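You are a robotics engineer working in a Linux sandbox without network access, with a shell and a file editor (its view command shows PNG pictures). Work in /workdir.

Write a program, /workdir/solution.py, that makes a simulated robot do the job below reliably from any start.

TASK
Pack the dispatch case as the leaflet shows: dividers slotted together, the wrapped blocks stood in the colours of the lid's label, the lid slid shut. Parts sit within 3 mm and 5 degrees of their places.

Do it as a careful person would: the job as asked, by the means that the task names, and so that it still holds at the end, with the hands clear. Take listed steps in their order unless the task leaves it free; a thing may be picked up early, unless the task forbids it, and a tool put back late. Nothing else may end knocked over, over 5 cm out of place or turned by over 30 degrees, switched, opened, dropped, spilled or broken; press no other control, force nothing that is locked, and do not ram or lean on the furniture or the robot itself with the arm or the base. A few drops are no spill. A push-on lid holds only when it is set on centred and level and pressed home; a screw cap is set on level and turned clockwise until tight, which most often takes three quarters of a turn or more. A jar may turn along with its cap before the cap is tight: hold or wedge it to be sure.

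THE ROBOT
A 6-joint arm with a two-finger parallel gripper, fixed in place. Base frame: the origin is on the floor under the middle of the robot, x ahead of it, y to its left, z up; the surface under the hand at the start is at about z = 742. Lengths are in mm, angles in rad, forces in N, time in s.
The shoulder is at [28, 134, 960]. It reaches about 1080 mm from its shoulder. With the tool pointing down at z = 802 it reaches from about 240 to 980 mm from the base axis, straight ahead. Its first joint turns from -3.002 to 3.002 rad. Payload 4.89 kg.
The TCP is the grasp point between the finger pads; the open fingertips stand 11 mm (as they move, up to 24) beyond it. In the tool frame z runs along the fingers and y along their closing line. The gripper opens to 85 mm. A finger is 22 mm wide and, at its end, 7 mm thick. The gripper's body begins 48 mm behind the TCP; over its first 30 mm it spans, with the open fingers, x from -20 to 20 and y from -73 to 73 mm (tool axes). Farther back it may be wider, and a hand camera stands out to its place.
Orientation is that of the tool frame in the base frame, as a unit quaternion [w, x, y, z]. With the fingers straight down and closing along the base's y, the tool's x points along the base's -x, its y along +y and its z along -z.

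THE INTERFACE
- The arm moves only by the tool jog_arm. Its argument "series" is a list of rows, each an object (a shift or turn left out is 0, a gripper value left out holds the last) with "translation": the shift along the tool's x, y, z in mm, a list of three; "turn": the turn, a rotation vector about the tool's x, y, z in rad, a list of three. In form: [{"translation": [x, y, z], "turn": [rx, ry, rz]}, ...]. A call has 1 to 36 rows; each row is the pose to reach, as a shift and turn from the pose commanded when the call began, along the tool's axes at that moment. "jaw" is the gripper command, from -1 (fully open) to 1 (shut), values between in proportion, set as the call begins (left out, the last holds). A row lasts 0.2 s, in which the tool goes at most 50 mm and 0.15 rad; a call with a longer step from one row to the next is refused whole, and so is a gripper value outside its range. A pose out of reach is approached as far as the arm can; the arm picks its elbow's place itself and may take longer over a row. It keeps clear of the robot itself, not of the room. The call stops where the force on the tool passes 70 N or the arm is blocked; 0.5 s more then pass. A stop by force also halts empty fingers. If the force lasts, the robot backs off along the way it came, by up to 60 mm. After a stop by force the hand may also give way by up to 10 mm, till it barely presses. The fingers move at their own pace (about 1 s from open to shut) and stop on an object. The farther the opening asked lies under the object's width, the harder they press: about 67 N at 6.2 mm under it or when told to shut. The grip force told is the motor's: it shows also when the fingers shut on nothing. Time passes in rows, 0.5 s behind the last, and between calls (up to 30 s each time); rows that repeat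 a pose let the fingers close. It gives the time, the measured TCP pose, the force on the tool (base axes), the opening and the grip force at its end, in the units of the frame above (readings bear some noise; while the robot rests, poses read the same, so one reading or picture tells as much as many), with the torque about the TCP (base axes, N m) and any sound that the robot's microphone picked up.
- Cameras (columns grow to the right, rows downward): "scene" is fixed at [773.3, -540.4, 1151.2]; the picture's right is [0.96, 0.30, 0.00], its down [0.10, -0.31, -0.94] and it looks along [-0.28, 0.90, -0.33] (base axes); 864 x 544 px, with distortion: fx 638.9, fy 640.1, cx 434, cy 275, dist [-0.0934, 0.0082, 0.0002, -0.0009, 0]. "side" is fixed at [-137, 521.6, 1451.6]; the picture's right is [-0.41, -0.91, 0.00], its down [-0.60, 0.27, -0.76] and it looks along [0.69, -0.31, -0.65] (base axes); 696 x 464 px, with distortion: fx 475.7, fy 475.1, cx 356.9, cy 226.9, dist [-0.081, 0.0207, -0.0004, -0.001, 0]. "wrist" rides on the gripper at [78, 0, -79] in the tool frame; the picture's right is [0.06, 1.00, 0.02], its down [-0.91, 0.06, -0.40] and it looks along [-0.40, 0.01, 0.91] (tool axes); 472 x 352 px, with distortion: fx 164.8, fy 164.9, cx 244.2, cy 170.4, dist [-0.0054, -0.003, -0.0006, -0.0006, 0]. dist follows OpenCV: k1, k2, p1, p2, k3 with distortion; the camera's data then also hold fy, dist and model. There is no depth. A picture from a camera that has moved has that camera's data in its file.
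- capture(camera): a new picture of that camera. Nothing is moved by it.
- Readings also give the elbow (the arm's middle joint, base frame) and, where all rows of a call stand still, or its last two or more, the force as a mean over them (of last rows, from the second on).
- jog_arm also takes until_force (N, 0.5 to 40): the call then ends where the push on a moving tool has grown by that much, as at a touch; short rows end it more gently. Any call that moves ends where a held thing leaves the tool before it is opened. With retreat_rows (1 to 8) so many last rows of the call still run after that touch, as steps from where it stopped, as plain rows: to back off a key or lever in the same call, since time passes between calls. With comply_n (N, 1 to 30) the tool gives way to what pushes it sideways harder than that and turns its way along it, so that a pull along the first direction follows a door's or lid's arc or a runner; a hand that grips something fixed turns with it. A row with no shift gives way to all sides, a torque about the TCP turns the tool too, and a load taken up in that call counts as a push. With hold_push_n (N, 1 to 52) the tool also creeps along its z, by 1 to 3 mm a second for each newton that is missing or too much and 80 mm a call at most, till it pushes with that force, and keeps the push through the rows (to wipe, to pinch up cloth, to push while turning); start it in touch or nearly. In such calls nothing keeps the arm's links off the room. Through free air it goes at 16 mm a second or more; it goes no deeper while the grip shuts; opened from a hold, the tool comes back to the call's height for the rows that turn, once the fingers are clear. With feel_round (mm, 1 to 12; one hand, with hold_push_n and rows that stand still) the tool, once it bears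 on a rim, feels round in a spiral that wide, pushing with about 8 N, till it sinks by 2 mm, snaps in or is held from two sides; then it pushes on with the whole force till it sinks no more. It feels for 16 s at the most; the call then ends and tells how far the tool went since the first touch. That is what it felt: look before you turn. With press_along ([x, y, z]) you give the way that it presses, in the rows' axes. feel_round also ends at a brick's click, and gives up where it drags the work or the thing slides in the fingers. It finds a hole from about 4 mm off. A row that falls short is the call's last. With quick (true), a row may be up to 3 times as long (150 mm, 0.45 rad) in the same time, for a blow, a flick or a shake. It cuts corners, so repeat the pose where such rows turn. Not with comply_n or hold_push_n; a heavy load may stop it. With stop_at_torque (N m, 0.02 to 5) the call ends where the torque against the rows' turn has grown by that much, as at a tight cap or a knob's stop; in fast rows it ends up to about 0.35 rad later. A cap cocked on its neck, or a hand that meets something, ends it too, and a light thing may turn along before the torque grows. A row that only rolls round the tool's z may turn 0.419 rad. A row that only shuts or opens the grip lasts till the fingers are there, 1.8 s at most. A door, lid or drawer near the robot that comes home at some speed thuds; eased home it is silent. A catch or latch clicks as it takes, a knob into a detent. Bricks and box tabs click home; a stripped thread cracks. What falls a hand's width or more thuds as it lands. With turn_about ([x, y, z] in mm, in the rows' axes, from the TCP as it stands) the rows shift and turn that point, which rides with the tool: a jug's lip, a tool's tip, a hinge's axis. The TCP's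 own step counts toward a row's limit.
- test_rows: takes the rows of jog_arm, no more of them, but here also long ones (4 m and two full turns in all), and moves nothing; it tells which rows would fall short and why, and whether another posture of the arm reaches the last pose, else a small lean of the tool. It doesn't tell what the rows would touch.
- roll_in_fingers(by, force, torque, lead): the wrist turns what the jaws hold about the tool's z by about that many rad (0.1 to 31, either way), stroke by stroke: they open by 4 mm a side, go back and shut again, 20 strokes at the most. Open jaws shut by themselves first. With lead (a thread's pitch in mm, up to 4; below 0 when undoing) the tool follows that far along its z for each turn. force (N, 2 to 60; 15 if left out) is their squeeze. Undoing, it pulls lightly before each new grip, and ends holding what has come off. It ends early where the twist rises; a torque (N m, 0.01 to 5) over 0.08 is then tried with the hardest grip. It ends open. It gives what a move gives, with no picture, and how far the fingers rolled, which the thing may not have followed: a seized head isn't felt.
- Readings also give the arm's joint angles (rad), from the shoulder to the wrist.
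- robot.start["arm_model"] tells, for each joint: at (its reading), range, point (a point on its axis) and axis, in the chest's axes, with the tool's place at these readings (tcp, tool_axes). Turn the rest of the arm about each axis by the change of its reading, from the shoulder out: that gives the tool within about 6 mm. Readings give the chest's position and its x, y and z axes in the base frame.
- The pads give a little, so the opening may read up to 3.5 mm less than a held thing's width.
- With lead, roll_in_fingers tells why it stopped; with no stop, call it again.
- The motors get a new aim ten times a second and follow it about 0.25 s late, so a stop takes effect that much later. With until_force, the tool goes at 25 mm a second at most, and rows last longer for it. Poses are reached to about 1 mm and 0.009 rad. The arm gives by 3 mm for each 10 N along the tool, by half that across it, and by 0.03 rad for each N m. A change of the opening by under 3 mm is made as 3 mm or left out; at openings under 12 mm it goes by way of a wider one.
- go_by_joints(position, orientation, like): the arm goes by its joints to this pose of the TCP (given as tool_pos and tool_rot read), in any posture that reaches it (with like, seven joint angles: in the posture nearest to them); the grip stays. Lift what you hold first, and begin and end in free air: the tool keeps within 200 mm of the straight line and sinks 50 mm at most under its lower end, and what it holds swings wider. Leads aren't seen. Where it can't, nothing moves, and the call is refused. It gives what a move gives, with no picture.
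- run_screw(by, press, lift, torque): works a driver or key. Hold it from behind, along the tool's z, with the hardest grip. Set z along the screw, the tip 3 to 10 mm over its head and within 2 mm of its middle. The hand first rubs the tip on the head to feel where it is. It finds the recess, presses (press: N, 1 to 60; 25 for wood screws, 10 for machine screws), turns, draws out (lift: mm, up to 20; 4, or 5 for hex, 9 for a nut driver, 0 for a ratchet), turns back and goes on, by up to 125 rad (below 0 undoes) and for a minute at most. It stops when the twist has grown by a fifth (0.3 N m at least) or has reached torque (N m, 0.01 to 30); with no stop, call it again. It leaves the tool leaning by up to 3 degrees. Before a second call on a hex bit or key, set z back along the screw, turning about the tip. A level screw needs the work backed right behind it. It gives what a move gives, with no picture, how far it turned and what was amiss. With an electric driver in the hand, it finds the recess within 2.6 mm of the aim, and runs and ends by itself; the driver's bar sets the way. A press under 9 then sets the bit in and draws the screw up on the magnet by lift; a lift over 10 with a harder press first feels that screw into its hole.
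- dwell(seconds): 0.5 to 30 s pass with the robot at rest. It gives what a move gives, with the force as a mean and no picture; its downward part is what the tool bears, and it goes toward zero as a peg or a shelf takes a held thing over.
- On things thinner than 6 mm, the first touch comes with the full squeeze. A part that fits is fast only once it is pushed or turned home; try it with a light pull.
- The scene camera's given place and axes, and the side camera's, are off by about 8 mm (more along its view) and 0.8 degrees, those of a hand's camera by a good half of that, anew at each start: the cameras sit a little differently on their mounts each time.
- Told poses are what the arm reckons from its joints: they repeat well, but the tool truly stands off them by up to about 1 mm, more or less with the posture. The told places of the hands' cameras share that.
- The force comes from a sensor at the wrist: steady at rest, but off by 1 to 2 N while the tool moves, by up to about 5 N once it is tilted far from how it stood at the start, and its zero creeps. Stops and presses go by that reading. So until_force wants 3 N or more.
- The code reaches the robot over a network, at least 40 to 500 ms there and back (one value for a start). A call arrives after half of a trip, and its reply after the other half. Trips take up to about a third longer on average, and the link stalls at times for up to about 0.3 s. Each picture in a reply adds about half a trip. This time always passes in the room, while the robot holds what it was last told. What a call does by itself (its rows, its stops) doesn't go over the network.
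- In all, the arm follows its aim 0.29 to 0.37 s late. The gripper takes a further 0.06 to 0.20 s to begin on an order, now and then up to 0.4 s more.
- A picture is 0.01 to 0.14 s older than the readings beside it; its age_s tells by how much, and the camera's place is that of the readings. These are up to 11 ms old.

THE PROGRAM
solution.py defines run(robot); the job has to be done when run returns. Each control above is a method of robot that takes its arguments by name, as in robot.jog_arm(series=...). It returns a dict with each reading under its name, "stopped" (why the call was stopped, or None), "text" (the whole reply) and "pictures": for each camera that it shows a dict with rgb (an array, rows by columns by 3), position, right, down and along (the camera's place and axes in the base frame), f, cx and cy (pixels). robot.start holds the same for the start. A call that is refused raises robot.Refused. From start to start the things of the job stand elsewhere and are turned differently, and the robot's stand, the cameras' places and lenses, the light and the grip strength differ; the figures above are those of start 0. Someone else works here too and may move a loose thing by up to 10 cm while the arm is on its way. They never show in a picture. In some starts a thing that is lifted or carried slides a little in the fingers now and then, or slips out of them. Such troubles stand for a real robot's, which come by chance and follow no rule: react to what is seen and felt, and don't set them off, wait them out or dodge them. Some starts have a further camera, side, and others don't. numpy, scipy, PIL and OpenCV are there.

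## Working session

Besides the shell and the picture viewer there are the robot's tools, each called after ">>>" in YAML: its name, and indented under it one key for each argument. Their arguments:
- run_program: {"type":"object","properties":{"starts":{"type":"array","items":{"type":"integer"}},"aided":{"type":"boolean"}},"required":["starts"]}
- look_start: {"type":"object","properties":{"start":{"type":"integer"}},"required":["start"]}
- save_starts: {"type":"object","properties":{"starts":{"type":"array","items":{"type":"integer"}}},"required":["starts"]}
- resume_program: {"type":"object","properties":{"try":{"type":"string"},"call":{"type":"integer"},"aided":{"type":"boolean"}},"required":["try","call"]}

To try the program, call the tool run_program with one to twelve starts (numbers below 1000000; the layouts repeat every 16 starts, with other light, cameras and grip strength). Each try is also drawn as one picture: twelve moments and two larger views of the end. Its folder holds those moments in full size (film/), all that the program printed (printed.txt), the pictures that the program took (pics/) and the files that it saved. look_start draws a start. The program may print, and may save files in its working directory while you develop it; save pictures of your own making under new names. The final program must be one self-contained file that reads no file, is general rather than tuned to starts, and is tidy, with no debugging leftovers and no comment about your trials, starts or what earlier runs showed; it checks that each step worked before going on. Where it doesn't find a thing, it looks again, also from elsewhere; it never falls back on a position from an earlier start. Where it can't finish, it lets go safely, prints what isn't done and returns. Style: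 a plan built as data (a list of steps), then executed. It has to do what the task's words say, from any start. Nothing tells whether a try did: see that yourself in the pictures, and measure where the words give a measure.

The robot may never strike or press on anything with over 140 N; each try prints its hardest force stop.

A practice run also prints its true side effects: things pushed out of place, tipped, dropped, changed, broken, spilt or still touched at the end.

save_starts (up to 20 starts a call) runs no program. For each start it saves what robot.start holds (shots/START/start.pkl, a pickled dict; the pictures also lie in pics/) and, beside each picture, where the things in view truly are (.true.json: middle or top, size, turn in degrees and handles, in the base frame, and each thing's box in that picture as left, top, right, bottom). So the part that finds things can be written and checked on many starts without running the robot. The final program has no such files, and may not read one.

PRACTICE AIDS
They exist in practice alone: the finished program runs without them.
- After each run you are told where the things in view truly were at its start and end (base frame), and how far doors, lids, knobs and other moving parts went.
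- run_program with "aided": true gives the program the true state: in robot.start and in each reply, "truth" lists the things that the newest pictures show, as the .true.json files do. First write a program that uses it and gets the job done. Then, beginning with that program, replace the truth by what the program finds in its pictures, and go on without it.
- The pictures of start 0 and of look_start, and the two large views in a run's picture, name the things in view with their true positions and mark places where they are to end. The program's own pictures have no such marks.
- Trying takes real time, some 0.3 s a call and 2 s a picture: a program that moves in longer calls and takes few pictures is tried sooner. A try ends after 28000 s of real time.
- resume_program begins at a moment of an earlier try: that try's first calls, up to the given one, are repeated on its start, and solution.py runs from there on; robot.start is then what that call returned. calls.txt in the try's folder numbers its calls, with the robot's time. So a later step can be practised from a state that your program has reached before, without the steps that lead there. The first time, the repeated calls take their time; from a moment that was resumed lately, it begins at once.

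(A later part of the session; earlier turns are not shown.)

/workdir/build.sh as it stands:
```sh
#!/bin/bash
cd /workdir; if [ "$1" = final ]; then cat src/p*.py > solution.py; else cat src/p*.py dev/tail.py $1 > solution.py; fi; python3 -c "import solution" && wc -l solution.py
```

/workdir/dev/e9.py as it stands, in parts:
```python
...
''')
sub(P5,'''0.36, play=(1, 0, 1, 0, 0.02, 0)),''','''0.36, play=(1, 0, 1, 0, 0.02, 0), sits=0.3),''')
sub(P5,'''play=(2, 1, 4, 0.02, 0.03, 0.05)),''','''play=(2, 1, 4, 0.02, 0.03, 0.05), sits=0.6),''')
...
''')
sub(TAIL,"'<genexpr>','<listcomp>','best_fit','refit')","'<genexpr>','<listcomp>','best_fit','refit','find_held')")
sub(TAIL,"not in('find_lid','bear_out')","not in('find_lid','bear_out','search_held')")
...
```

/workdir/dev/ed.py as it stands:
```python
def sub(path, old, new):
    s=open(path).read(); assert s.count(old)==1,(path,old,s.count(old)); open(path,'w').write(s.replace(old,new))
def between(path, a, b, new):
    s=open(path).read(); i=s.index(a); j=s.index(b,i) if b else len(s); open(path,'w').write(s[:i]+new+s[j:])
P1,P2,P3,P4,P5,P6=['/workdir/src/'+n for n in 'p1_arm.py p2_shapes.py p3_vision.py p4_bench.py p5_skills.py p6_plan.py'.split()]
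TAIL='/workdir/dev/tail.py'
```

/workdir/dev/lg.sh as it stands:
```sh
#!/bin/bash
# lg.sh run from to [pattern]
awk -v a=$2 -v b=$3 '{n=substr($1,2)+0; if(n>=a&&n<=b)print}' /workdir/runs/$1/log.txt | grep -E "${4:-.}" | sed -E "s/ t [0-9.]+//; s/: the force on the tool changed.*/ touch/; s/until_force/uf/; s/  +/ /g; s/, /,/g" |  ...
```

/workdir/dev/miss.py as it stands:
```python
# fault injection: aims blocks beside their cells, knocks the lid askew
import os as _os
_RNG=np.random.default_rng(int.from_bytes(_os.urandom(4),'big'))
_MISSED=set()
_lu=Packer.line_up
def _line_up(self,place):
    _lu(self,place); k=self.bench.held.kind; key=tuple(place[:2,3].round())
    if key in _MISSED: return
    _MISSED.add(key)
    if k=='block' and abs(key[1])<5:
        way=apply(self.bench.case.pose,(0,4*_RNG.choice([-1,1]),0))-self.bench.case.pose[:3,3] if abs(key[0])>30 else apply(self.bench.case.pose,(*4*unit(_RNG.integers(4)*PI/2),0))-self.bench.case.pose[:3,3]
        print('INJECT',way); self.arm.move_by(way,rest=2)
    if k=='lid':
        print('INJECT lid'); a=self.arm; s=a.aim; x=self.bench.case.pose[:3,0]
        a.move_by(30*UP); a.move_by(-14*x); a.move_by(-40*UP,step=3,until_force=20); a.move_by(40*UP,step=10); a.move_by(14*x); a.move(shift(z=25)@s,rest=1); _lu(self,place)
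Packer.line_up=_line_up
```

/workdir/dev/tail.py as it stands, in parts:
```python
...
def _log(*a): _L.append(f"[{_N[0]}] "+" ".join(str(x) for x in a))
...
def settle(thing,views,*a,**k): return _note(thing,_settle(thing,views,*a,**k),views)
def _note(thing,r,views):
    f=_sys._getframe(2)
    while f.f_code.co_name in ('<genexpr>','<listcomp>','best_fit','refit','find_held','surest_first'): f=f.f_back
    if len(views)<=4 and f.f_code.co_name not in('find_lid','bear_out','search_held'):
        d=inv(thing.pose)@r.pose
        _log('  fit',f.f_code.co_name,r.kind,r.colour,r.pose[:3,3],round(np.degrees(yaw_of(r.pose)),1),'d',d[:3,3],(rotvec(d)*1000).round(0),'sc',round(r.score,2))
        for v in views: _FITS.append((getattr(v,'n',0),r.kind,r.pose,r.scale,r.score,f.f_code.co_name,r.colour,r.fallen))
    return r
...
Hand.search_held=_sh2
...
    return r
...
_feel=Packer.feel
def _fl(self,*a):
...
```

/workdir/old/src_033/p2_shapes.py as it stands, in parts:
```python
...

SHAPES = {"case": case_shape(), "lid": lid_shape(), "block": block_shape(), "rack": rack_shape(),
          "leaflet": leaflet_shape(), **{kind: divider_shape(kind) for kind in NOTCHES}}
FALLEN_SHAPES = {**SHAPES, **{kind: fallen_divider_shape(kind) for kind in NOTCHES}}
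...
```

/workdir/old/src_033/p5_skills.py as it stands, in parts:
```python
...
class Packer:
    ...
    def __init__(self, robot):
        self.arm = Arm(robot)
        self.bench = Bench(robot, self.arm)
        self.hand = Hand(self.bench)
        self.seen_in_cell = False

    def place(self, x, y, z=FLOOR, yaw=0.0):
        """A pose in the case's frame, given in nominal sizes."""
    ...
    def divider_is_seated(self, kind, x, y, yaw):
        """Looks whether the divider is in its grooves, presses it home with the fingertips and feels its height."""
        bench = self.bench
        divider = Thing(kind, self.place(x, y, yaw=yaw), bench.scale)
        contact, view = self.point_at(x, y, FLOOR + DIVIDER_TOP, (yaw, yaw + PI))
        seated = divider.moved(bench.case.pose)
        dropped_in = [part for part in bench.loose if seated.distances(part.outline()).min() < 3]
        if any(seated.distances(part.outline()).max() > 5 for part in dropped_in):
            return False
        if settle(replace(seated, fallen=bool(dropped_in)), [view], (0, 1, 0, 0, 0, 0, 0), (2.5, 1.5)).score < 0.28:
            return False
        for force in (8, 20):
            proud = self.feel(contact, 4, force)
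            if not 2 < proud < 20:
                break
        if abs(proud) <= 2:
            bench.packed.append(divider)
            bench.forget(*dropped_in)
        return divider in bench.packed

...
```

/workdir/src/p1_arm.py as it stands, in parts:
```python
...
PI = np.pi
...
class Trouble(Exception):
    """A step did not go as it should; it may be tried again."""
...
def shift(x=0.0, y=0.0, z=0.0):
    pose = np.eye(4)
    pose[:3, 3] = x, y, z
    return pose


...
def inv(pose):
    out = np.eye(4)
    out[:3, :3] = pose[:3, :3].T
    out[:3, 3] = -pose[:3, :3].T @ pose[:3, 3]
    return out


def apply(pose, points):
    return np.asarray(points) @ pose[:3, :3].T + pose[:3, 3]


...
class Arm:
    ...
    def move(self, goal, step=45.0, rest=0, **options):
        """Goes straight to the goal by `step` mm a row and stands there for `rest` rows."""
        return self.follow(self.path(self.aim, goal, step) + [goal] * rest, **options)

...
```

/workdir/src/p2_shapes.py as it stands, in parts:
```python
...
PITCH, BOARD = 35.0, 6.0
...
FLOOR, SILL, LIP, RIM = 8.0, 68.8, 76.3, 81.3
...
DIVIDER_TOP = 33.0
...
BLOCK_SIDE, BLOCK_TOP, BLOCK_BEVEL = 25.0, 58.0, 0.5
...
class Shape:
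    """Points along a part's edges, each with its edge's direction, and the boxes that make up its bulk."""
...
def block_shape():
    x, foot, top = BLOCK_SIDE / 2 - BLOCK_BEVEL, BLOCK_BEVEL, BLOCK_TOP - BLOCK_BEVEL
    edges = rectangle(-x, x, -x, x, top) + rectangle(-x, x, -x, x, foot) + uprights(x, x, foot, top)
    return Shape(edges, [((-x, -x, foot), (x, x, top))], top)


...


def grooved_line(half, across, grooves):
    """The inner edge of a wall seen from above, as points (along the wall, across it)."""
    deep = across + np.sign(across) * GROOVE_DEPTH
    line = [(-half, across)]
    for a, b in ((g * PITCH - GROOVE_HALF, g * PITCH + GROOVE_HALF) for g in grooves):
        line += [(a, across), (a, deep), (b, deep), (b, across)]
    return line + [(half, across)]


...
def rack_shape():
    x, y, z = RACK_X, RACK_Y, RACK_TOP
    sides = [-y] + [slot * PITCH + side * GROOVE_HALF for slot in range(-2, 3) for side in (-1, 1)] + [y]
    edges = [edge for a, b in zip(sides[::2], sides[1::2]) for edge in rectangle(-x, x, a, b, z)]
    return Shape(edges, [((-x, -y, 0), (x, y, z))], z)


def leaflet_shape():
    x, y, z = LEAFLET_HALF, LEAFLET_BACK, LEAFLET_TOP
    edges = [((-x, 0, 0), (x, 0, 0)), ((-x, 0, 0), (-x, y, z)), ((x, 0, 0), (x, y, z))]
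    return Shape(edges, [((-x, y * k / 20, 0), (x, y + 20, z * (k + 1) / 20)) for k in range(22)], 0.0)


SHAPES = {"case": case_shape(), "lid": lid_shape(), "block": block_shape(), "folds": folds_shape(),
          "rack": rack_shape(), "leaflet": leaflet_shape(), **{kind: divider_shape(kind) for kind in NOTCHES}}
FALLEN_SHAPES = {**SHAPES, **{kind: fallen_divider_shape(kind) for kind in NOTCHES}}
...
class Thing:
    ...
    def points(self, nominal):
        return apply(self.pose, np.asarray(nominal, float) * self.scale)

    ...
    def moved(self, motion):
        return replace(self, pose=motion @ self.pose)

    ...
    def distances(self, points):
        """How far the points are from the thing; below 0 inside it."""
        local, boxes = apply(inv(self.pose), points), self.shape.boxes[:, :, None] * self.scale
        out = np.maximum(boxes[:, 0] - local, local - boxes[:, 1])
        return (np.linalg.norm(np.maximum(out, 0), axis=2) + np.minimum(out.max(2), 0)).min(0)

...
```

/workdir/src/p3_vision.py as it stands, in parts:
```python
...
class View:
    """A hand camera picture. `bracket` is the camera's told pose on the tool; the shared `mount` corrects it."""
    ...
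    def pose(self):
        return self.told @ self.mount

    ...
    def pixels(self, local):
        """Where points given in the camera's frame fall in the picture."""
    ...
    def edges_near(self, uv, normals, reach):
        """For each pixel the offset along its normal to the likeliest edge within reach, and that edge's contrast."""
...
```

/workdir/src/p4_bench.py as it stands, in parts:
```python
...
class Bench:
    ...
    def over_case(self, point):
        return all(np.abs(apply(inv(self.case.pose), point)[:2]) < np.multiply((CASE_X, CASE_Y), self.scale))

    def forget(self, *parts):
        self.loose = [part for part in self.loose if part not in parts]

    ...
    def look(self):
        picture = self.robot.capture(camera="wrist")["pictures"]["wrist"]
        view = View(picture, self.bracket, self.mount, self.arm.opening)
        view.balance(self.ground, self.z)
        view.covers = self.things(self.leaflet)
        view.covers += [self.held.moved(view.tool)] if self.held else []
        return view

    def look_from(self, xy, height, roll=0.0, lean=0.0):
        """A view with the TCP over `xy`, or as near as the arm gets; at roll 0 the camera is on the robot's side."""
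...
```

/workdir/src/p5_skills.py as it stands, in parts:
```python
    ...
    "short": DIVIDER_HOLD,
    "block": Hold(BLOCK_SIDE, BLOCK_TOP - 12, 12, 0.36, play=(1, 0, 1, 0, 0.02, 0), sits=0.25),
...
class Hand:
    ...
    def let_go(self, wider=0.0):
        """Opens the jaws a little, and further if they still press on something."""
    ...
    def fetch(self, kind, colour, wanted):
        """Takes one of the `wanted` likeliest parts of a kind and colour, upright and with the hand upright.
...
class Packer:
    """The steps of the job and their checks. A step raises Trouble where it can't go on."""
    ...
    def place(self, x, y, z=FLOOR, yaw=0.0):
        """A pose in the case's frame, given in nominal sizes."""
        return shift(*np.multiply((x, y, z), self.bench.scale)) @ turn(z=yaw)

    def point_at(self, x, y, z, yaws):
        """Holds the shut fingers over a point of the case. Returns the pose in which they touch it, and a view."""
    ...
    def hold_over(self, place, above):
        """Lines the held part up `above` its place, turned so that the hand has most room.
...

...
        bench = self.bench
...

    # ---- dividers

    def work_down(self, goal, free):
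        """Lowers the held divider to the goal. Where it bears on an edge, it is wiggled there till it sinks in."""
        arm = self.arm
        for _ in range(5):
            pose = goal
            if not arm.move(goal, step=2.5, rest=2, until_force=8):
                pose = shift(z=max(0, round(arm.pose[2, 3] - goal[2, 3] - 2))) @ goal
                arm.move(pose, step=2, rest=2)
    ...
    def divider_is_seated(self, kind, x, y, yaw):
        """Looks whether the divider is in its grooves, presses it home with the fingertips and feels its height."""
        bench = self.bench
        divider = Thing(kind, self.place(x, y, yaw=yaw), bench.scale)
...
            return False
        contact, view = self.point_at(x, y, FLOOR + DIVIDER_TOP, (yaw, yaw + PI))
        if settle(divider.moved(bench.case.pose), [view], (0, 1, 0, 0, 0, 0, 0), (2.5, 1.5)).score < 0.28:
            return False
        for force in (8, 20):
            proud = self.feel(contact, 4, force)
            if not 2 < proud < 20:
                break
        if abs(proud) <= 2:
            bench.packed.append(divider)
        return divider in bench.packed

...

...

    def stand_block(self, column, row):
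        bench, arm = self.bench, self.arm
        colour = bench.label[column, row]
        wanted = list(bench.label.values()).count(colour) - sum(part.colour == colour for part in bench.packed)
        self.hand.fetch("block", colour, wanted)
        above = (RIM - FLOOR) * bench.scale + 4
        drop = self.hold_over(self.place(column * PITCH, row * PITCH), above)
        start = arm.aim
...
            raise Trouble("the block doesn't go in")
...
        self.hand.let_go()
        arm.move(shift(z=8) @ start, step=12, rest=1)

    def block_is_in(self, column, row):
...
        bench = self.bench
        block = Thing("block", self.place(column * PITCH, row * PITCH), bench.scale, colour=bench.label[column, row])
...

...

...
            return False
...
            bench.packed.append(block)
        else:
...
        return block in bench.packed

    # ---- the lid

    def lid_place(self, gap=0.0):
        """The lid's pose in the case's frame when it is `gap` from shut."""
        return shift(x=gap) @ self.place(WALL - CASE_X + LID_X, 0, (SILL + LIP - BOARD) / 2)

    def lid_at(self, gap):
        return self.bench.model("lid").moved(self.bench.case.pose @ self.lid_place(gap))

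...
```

View /workdir/dev/a.png

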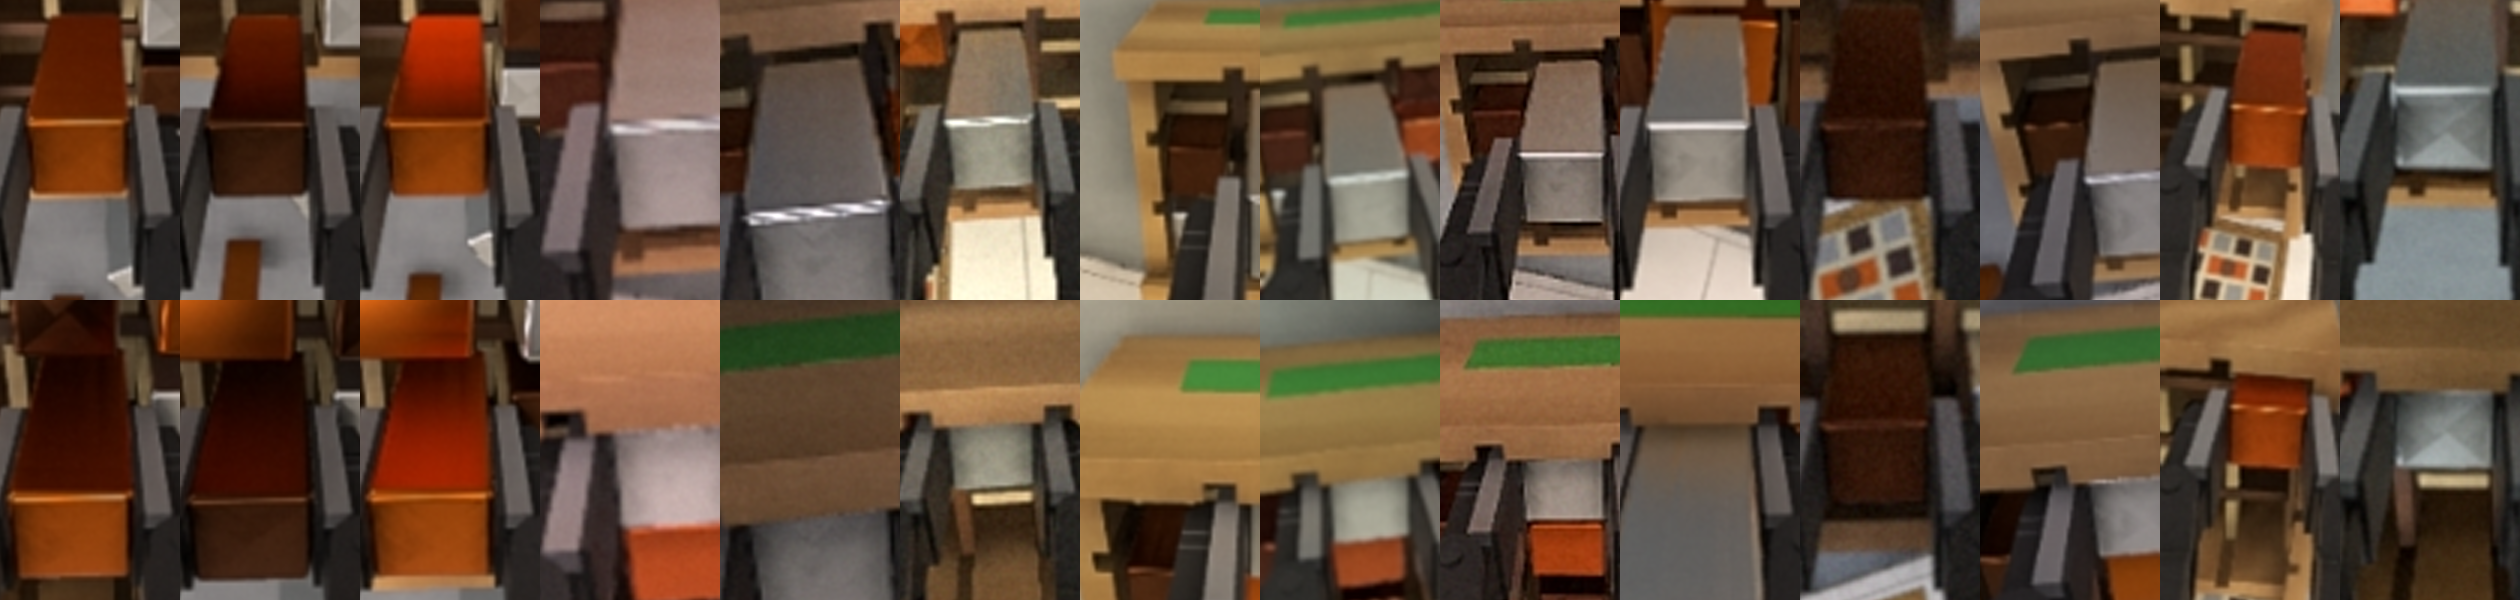

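```bash
cd /workdir/dev && grep -n "search_held\|sits\|seen_in_cell\|folds" ../src/*.py | cut -c1-140; cat > e11.py <<'E'
from ed import *
sub(P2,'''def grooved_line(''','''def folds_shape():
    """The two folds of the wrapper that cross on a block's end."""
    x, top = BLOCK_SIDE / 2 - 2.5, BLOCK_TOP - BLOCK_BEVEL
    return Shape([((-x, -y, top), (x, y, top)) for y in (-x, x)], [((-x, -x, 0), (x, x, top))], top)


def grooved_line(''')
sub(P2,'''"block": block_shape(), "rack": rack_shape(),
          "leaflet": leaflet_shape(), **''','''"block": block_shape(), "folds": folds_shape(),
          "rack": rack_shape(), "leaflet": leaflet_shape(), **''')
sub(P5,'sits=0.3),','sits=0.25),')
sub(P5,'''        self.seen_in_cell = False

''','''
''')
sub(P5,'''    # ---- dividers
''','''    def is_unobstructed(self, part):
        """Whether nothing lies across a part's place. What has dropped right into it no longer counts as loose."""
        bench = self.bench
        seated = part.moved(bench.case.pose)
        bench.forget(*(other for other in bench.loose if seated.distances(other.outline()).max() < 5))
        return all(seated.distances(other.outline()).min() > 3 for other in bench.loose)

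    # ---- dividers
''')
between(P5,'''        contact, view = self.point_at(x, y, FLOOR + DIVIDER_TOP''','''        for force in (8, 20):''','''        if not self.is_unobstructed(divider):
            return False
        contact, view = self.point_at(x, y, FLOOR + DIVIDER_TOP, (yaw, yaw + PI))
        if settle(divider.moved(bench.case.pose), [view], (0, 1, 0, 0, 0, 0, 0), (2.5, 1.5)).score < 0.28:
            return False
''')
sub(P5,'''            bench.forget(*dropped_in)
''','')
between(P5,'    def stand_block(','    # ---- the lid','''    def block_is_pushed_up(self):
        """Whether the held block's top edge has left its place in the fingers: so light a grip gives way unfelt."""
        view, block = self.bench.look(), self.bench.held
        edge = block.points((0, 0, BLOCK_TOP)) + [(BLOCK_SIDE / 2 * block.scale, y, 0) for y in range(-8, 9, 2)]
        uv = view.pixels(apply(inv(view.pose) @ view.tool, edge))
        _, contrasts = view.edges_near(uv, np.tile((0.0, 1.0), (len(uv), 1)), 4)
        return np.median(contrasts) < 3

    def stand_block(self, column, row):
        bench, arm = self.bench, self.arm
        colour = bench.label[column, row]
        wanted = list(bench.label.values()).count(colour) - sum(part.colour == colour for part in bench.packed)
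        self.hand.fetch("block", colour, wanted)
        above = (RIM - FLOOR) * bench.scale + 4
        drop = self.hold_over(self.place(column * PITCH, row * PITCH), above)
        start = arm.aim
        entered, goal = (shift(z=round(height - above)) @ start for height in (max(drop, DIVIDER_TOP - 10), drop))
        arm.move(entered, step=3, until_force=4)
        if arm.pose[2, 3] > entered[2, 3] + 3 or self.block_is_pushed_up():
            raise Trouble("the block doesn't go in")
        arm.move(goal, step=3, until_force=4)
        self.hand.let_go()
        arm.move(shift(z=8) @ start, step=12, rest=1)

    def block_is_in(self, column, row):
        """Looks for the block's outline and its wrapper's folds in the cell; from three sides, if in doubt."""
        bench = self.bench
        block = Thing("block", self.place(column * PITCH, row * PITCH), bench.scale, colour=bench.label[column, row])
        seated = block.moved(bench.case.pose)

        def likeness(views):
            outline = settle(seated, views, (2, 2, 0, 0, 0, 0.1, 0))
            folds = settle(replace(outline, kind="folds"), views, (0.3, 0.3, 0, 0, 0, 0.01, 0), (1.5,))
            return np.sqrt(outline.score * folds.score)

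        if not (self.hand.left_at_case and self.is_unobstructed(block)):
            return False
        plain = bench.over_case(self.arm.pose[:3, 3]) and likeness([bench.look()]) > 0.36
        if plain or likeness([bench.look_from(seated.xy, 130, roll) for roll in (-1.6, 0, 1.6)]) > 0.25:
            bench.packed.append(block)
        else:
            bench.missing.add("block")
        return block in bench.packed

''')
sub(TAIL,"'find_held')","'find_held','surest_first')")
sub(TAIL,"_feel=Packer.feel","""_en=View.edges_near
def _en2(self,*a):
    r=_en(self,*a)
    if _sys._getframe(1).f_code.co_name=='block_is_pushed_up': _log('TOPEDGE',np.median(r,axis=1))
    return r
View.edges_near=_en2
_feel=Packer.feel""")
E
python3 e11.py; cd ..; ./build.sh dev/miss.py; for s in 3 6 9; do grep -E "SLID block|_sh2|INJECT lid|check_held lid" runs/034_start$s/log.txt | grep -A1 -E "SLID|lid" | sed -E 's/  +/ /g' | grep -v '^--' | cut -c1-120 | head -24; echo; done; dev/lg.sh 034_start6 158 260 "PRINT|STOCK|    long|locate|TRUTH long|grasp|lift|let_go" 130 | head -30
```

```text
../src/p5_skills.py:14:    sits: float = 0.0       # the least share of its edges that shows when it sits well there
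../src/p5_skills.py:21:    "block": Hold(BLOCK_SIDE, BLOCK_TOP - 12, 12, 0.36, play=(1, 0, 1, 0, 0.02, 0), sits=0.3),
../src/p5_skills.py:22:    "lid": Hold(KNOB_WIDTH, 10, 20, 0.6, FINGER_HALF, play=(2, 1, 4, 0.02, 0.03, 0.05), sits=0.6),
../src/p5_skills.py:202:        """The held part as the view shows it, provided that it still sits about as it was taken."""
../src/p5_skills.py:205:        if seen.score < HOLDS[seen.kind].sits:
../src/p5_skills.py:209:    def search_held(self, view):
../src/p5_skills.py:255:        goal = place.pose @ inv(self.search_held(view).pose)
../src/p5_skills.py:400:        self.seen_in_cell = False
../src/p5_skills.py:544:        self.seen_in_cell = True
../src/p5_skills.py:552:        sure, self.seen_in_cell = self.seen_in_cell, False
2027 solution.py
[344] SLID block [ -0.5 -0.4 -10.9] 1
[359] SLID block [ -0.2 -0.4 -11.1] 9
[367] SLID block [ -0.3 -0.7 -10.1] 0
[371] fit _sh2 block dark [433.24 654.95 820.6 ] -134.8 d [-0.79 -0. 8.29] [ 0. -34. -0.] sc 0.73
[448] SLID block [ 0. -0.1 -24.1] 1
[486] SLID block [ -0.3 0. -23.4] 1
[517] fit _sh2 block dark [523.45 699.94 812.71] -135.0 d [-0.8 -0. 0.02] [ 0. 26. 0.] sc 0.74
[555] SLID block [ -1. 0.3 -23.6] 1
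[628] fit _sh2 block dark [619.15 626.5 813.09] -134.8 d [-2.04 -0. -0.04] [ 0. 42. 0.] sc 0.77
[665] SLID block [ 2.1 0.1 -23.7] 14
[680] SLID block [ 1.2 -0.5 -24.1] 22
[688] SLID block [ 1.7 -0.3 -23.3] 14
[692] fit _sh2 block dark [440.09 663.35 825.14] -134.9 d [-10.93 0. 13.72] [ 0. 215. -0.] sc 0.5
[693] SLID block [ 1.7 -0. -23.4] 2
[728] SLID block [-17.1 -0.4 -5.4] 107
[761] fit _sh2 block silver [497.27 715.37 812.07] -135.0 d [0.3 0. 0.07] [ -0. -16. -0.] sc 0.58
[811] SLID block [-0.2 -0.4 -0.8] 9
[819] SLID block [ 39.5 -18.1 81. ] 90
[824] SLID block [ 39.1 -18.1 119.1] 90
[891] SLID block [-0.5 -0.3 -0.8] 180
[895] fit _sh2 block silver [437.9 654.46 811.75] -45.0 d [ 0.51 -0.2 0.13] [ -0. -15. -0.] sc 0.68
[929] SLID block [ -0.7 -0.3 -12.8] 180
[944] SLID block [ -0.6 -0.4 -12.7] 171
[952] SLID block [ -0.2 0.1 -13. ] 180

[622] SLID block [ 1.7 -0.2 -1.2] 0
[709] SLID block [-0.3 1.2 -6. ] 1
[714] SLID block [ 0.9 -0.7 -6.4] 1
[724] SLID block [ 0.1 1.3 -5.9] 8
[732] SLID block [ 0. 0.4 -5.5] 1
[736] fit _sh2 block dark [329. 513.95 814.61] -134.9 d [-2.27 0. 2.4 ] [ 0. 4. -0.] sc 0.72
[812] SLID block [ 5. 1. -14.7] 12
[823] SLID block [ 5.3 -1.4 -13.9] 12
[827] SLID block [ 5. 0.9 -14.7] 20
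[835] SLID block [ 5.5 1.4 -14.6] 12
[839] fit _sh2 block copper [148.35 726.16 821.21] -90.1 d [-3.6 0. 9.58] [ 0. 158. -0.] sc 0.76
[840] SLID block [ 4.7 1. -13.8] 3
[919] SLID block [ 0.2 0.9 -7.9] 6
[934] SLID block [-0.2 1.2 -7.7] 2
[942] SLID block [ 0.8 1.2 -7.7] 7
[946] fit _sh2 block copper [147.94 718.72 821.09] -89.9 d [3.05 0. 8.72] [ 0. -85. 0.] sc 0.81
[947] SLID block [ 0.1 1.2 -8.3] 2
[1030] SLID block [ 0.8 1.8 -6. ] 0
[1035] SLID block [ 1.1 -0.7 -5.9] 1
[1045] SLID block [ 0.9 0.8 -5.7] 9
[1053] SLID block [ 1.2 0.2 -5.2] 1
[1057] fit _sh2 block dark [328.92 512.7 814.52] -134.8 d [-0.89 -0. 2.69] [ 0. -18. -0.] sc 0.77
[1174] SLID block [ 2.1 -0.4 -0.6] 0
[1312] fit check_held lid [195. 701.78 844.71] 127.0 d [-0.1 0.32 0.06] [-4. 3. 0.] sc 0.87

[347] SLID block [ 0. 1. -1.9] 9
[355] SLID block [-0.2 0.3 -1.8] 1
[359] fit _sh2 block dark [ 76.4 836.22 805.28] -89.5 d [-0.38 -0. 0.42] [-0. 10. -0.] sc 0.72
[446] SLID block [ 0.2 0.9 -1.2] 7
[454] SLID block [ 0.2 0.1 -1.6] 1
[458] fit _sh2 block copper [116.89 660.86 805.48] -90.0 d [0.38 0. 0.73] [-0. -7. 0.] sc 0.85
[546] SLID block [-0.1 0.5 -0.6] 8
[554] SLID block [ 0.2 1.2 -0.6] 1
[558] fit _sh2 block copper [116.69 661.28 805.29] -90.0 d [-0.19 0. 0.05] [ 0. 2. -0.] sc 0.73
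[645] SLID block [-0.7 0.2 -2.1] 9
[653] SLID block [ 0.1 0.2 -2. ] 0
[657] fit _sh2 block dark [ 76.92 837.31 806.29] -90.2 d [-0.44 0. 0.53] [ 0. 6. -0.] sc 0.88
[858] fit check_held lid [374.25 694.17 842.55] -21.0 d [ 0.44 0.11 -0.24] [-6. -0. 4.] sc 0.93
[860] fit check_held lid [374.89 694.42 811.27] -21.0 d [ 0.46 0.1 -0.25] [-6. -0. 4.] sc 0.94
[861] PRINT INJECT lid
[868] fit check_held lid [368.99 696.37 837.41] -21.0 d [-5.59 -0.06 0.79] [-10. 282. 4.] sc 0.91
[870] fit check_held lid [374.23 695.38 811.3 ] -21.0 d [-5.59 -0.04 0.8 ] [-11. 282. 4.] sc 0.93
[873] fit check_held lid [362.7 698.44 810.99] -21.0 d [-5.6 -0.04 0.8 ] [-11. 282. 4.] sc 0.94

[158] lift 1309 3 [141.5,715.2,793.4] F [-0.3,-0.6,-0.4] T [0.09,-0.06,0.03] op 29.2 0.1 stopped in row 3: the held thing left the
[158] PRINT slot in long divider 2: the part has slipped out of the fingers
[160] let_go 1318 1 {'jaw': 0.15} [141.2,715.0,921.4] F [-0.11,-0.72,-0.81] T [0.12,-0.02,0.02] op 36.0 0.1 
[195] fit locate long cream [137.34 655.97 749.19] 119.0 d [ 0.22 -0.32 -0.1 ] [-20. -1. 0.] sc 0.93
[195] fit locate long cream [137.32 655.99 749.74] 103.8 d [ 0.02 0. -0.02] [0. 0. 0.] sc 0.93
[195] STOCK 109.4 z 746.8 scale 0.975 mount [ 1.8 1.58 -3.67] [0.2 0.79 1.15]
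[195] long cream [137.32 655.99 749.74] 103.8 0.0 0.93
[205] fit locate long cream [137.54 656.01 749.08] 118.9 d [-0.03 -0.66 0.22] [-18. -0. 5.] sc 0.93
[205] fit locate long cream [137.51 656.02 749.74] 103.8 d [ 0.02 0. -0.02] [0. 0. 0.] sc 0.93
[207] grasp 1295 4 [138.9,717.1,797.3] F [-0.2,-0.2,0.0] T [0.04,-0.02,0.04] op 48.8 0.0 
[208] grasp 1295 6 {'uf': 6} [139.1,717.5,773.3] F [-0.6,-1.2,0.1] T [0.18,-0.07,0.08] op 48.8 0.1 
[210] TRUTH long divider [152.0,658.0,770.0] 104.0 [767.0,772.0]
[210] lift 1309 3 [138.7,716.9,793.3] F [0.0,-0.5,-1.0] T [0.04,-0.01,0.0] op 32.0 16.7 
[211] TRUTH long divider [273.0,556.0,879.0] 98.0 [811.0,948.0]
[214] TRUTH long divider [274.0,556.0,816.0] 98.0 [747.0,885.0]
[215] TRUTH long divider [273.0,558.0,816.0] 101.0 [747.0,884.0]
[215] let_go 1318 1 {'jaw': 0.01} [278.0,540.5,876.8] F [-0.6,1.87,3.61] T [-0.5,-0.12,-0.06] op 42.0 0.0 
[224] fit locate long cream [258.03 555.35 816.04] -168.8 d [ 0.52 -1.05 -1.17] [ 4. 3. -18.] sc 0.77
[224] fit locate long cream [257.84 557.56 815.75] -172.8 d [ 0. -2.19 0.24] [-69. 0. -0.] sc 0.39
[226] grasp 1295 4 [287.6,575.2,914.4] F [0.1,-1.2,2.5] T [0.24,-0.25,-0.11] op 21.9 0.0 
[227] grasp 1295 6 {'uf': 6} [287.7,571.7,890.7] F [-0.3,-1.5,2.5] T [0.28,-0.3,-0.12] op 21.9 0.1 
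[229] TRUTH long divider [273.0,557.0,836.0] 101.0 [768.0,905.0]
[229] lift 1309 3 [287.7,571.6,911.0] F [0.0,-1.3,1.7] T [0.23,-0.19,-0.15] op 5.6 69.8 
[229] PRINT slot in long divider 2: there is no room to set the part down
[230] TRUTH long divider [273.0,558.0,916.0] 101.0 [848.0,985.0]
[231] TRUTH long divider [-181.0,583.0,906.0] 18.0 [846.0,966.0]
[233] TRUTH long divider [23.0,587.0,906.0] -1.0 [846.0,966.0]
[235] TRUTH long divider [234.0,591.0,906.0] -20.0 [846.0,966.0]
[237] TRUTH long divider [434.0,592.0,906.0] -36.0 [846.0,966.0]
[239] TRUTH long divider [634.0,590.0,905.0] -47.0 [845.0,965.0]
```

```bash
cd /workdir && ls && cat build.sh && cat dev/miss.py && wc -l solution.py src/*.py
```

```text
build.sh
dev
old
pics
runs
shots
solution.py
src
start0
#!/bin/bash
cd /workdir; if [ "$1" = final ]; then cat src/p*.py > solution.py; else cat src/p*.py dev/tail.py $1 > solution.py; fi; python3 -c "import solution" && wc -l solution.py
# fault injection: aims blocks beside their cells, knocks the lid askew
import os as _os
_RNG=np.random.default_rng(int.from_bytes(_os.urandom(4),'big'))
_MISSED=set()
_lu=Packer.line_up
def _line_up(self,place):
    _lu(self,place); k=self.bench.held.kind; key=tuple(place[:2,3].round())
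    if key in _MISSED: return
    _MISSED.add(key)
    if k=='block' and abs(key[1])<5:
        way=apply(self.bench.case.pose,(0,4*_RNG.choice([-1,1]),0))-self.bench.case.pose[:3,3] if abs(key[0])>30 else apply(self.bench.case.pose,(*4*unit(_RNG.integers(4)*PI/2),0))-self.bench.case.pose[:3,3]
        print('INJECT',way); self.arm.move_by(way,rest=2)
    if k=='lid':
        print('INJECT lid'); a=self.arm; s=a.aim; x=self.bench.case.pose[:3,0]
        a.move_by(30*UP); a.move_by(-14*x); a.move_by(-40*UP,step=3,until_force=20); a.move_by(40*UP,step=10); a.move_by(14*x); a.move(shift(z=25)@s,rest=1); _lu(self,place)
Packer.line_up=_line_up
  2027 solution.py
   207 src/p1_arm.py
   209 src/p2_shapes.py
   347 src/p3_vision.py
   377 src/p4_bench.py
   718 src/p5_skills.py
    46 src/p6_plan.py
  3931 total
```

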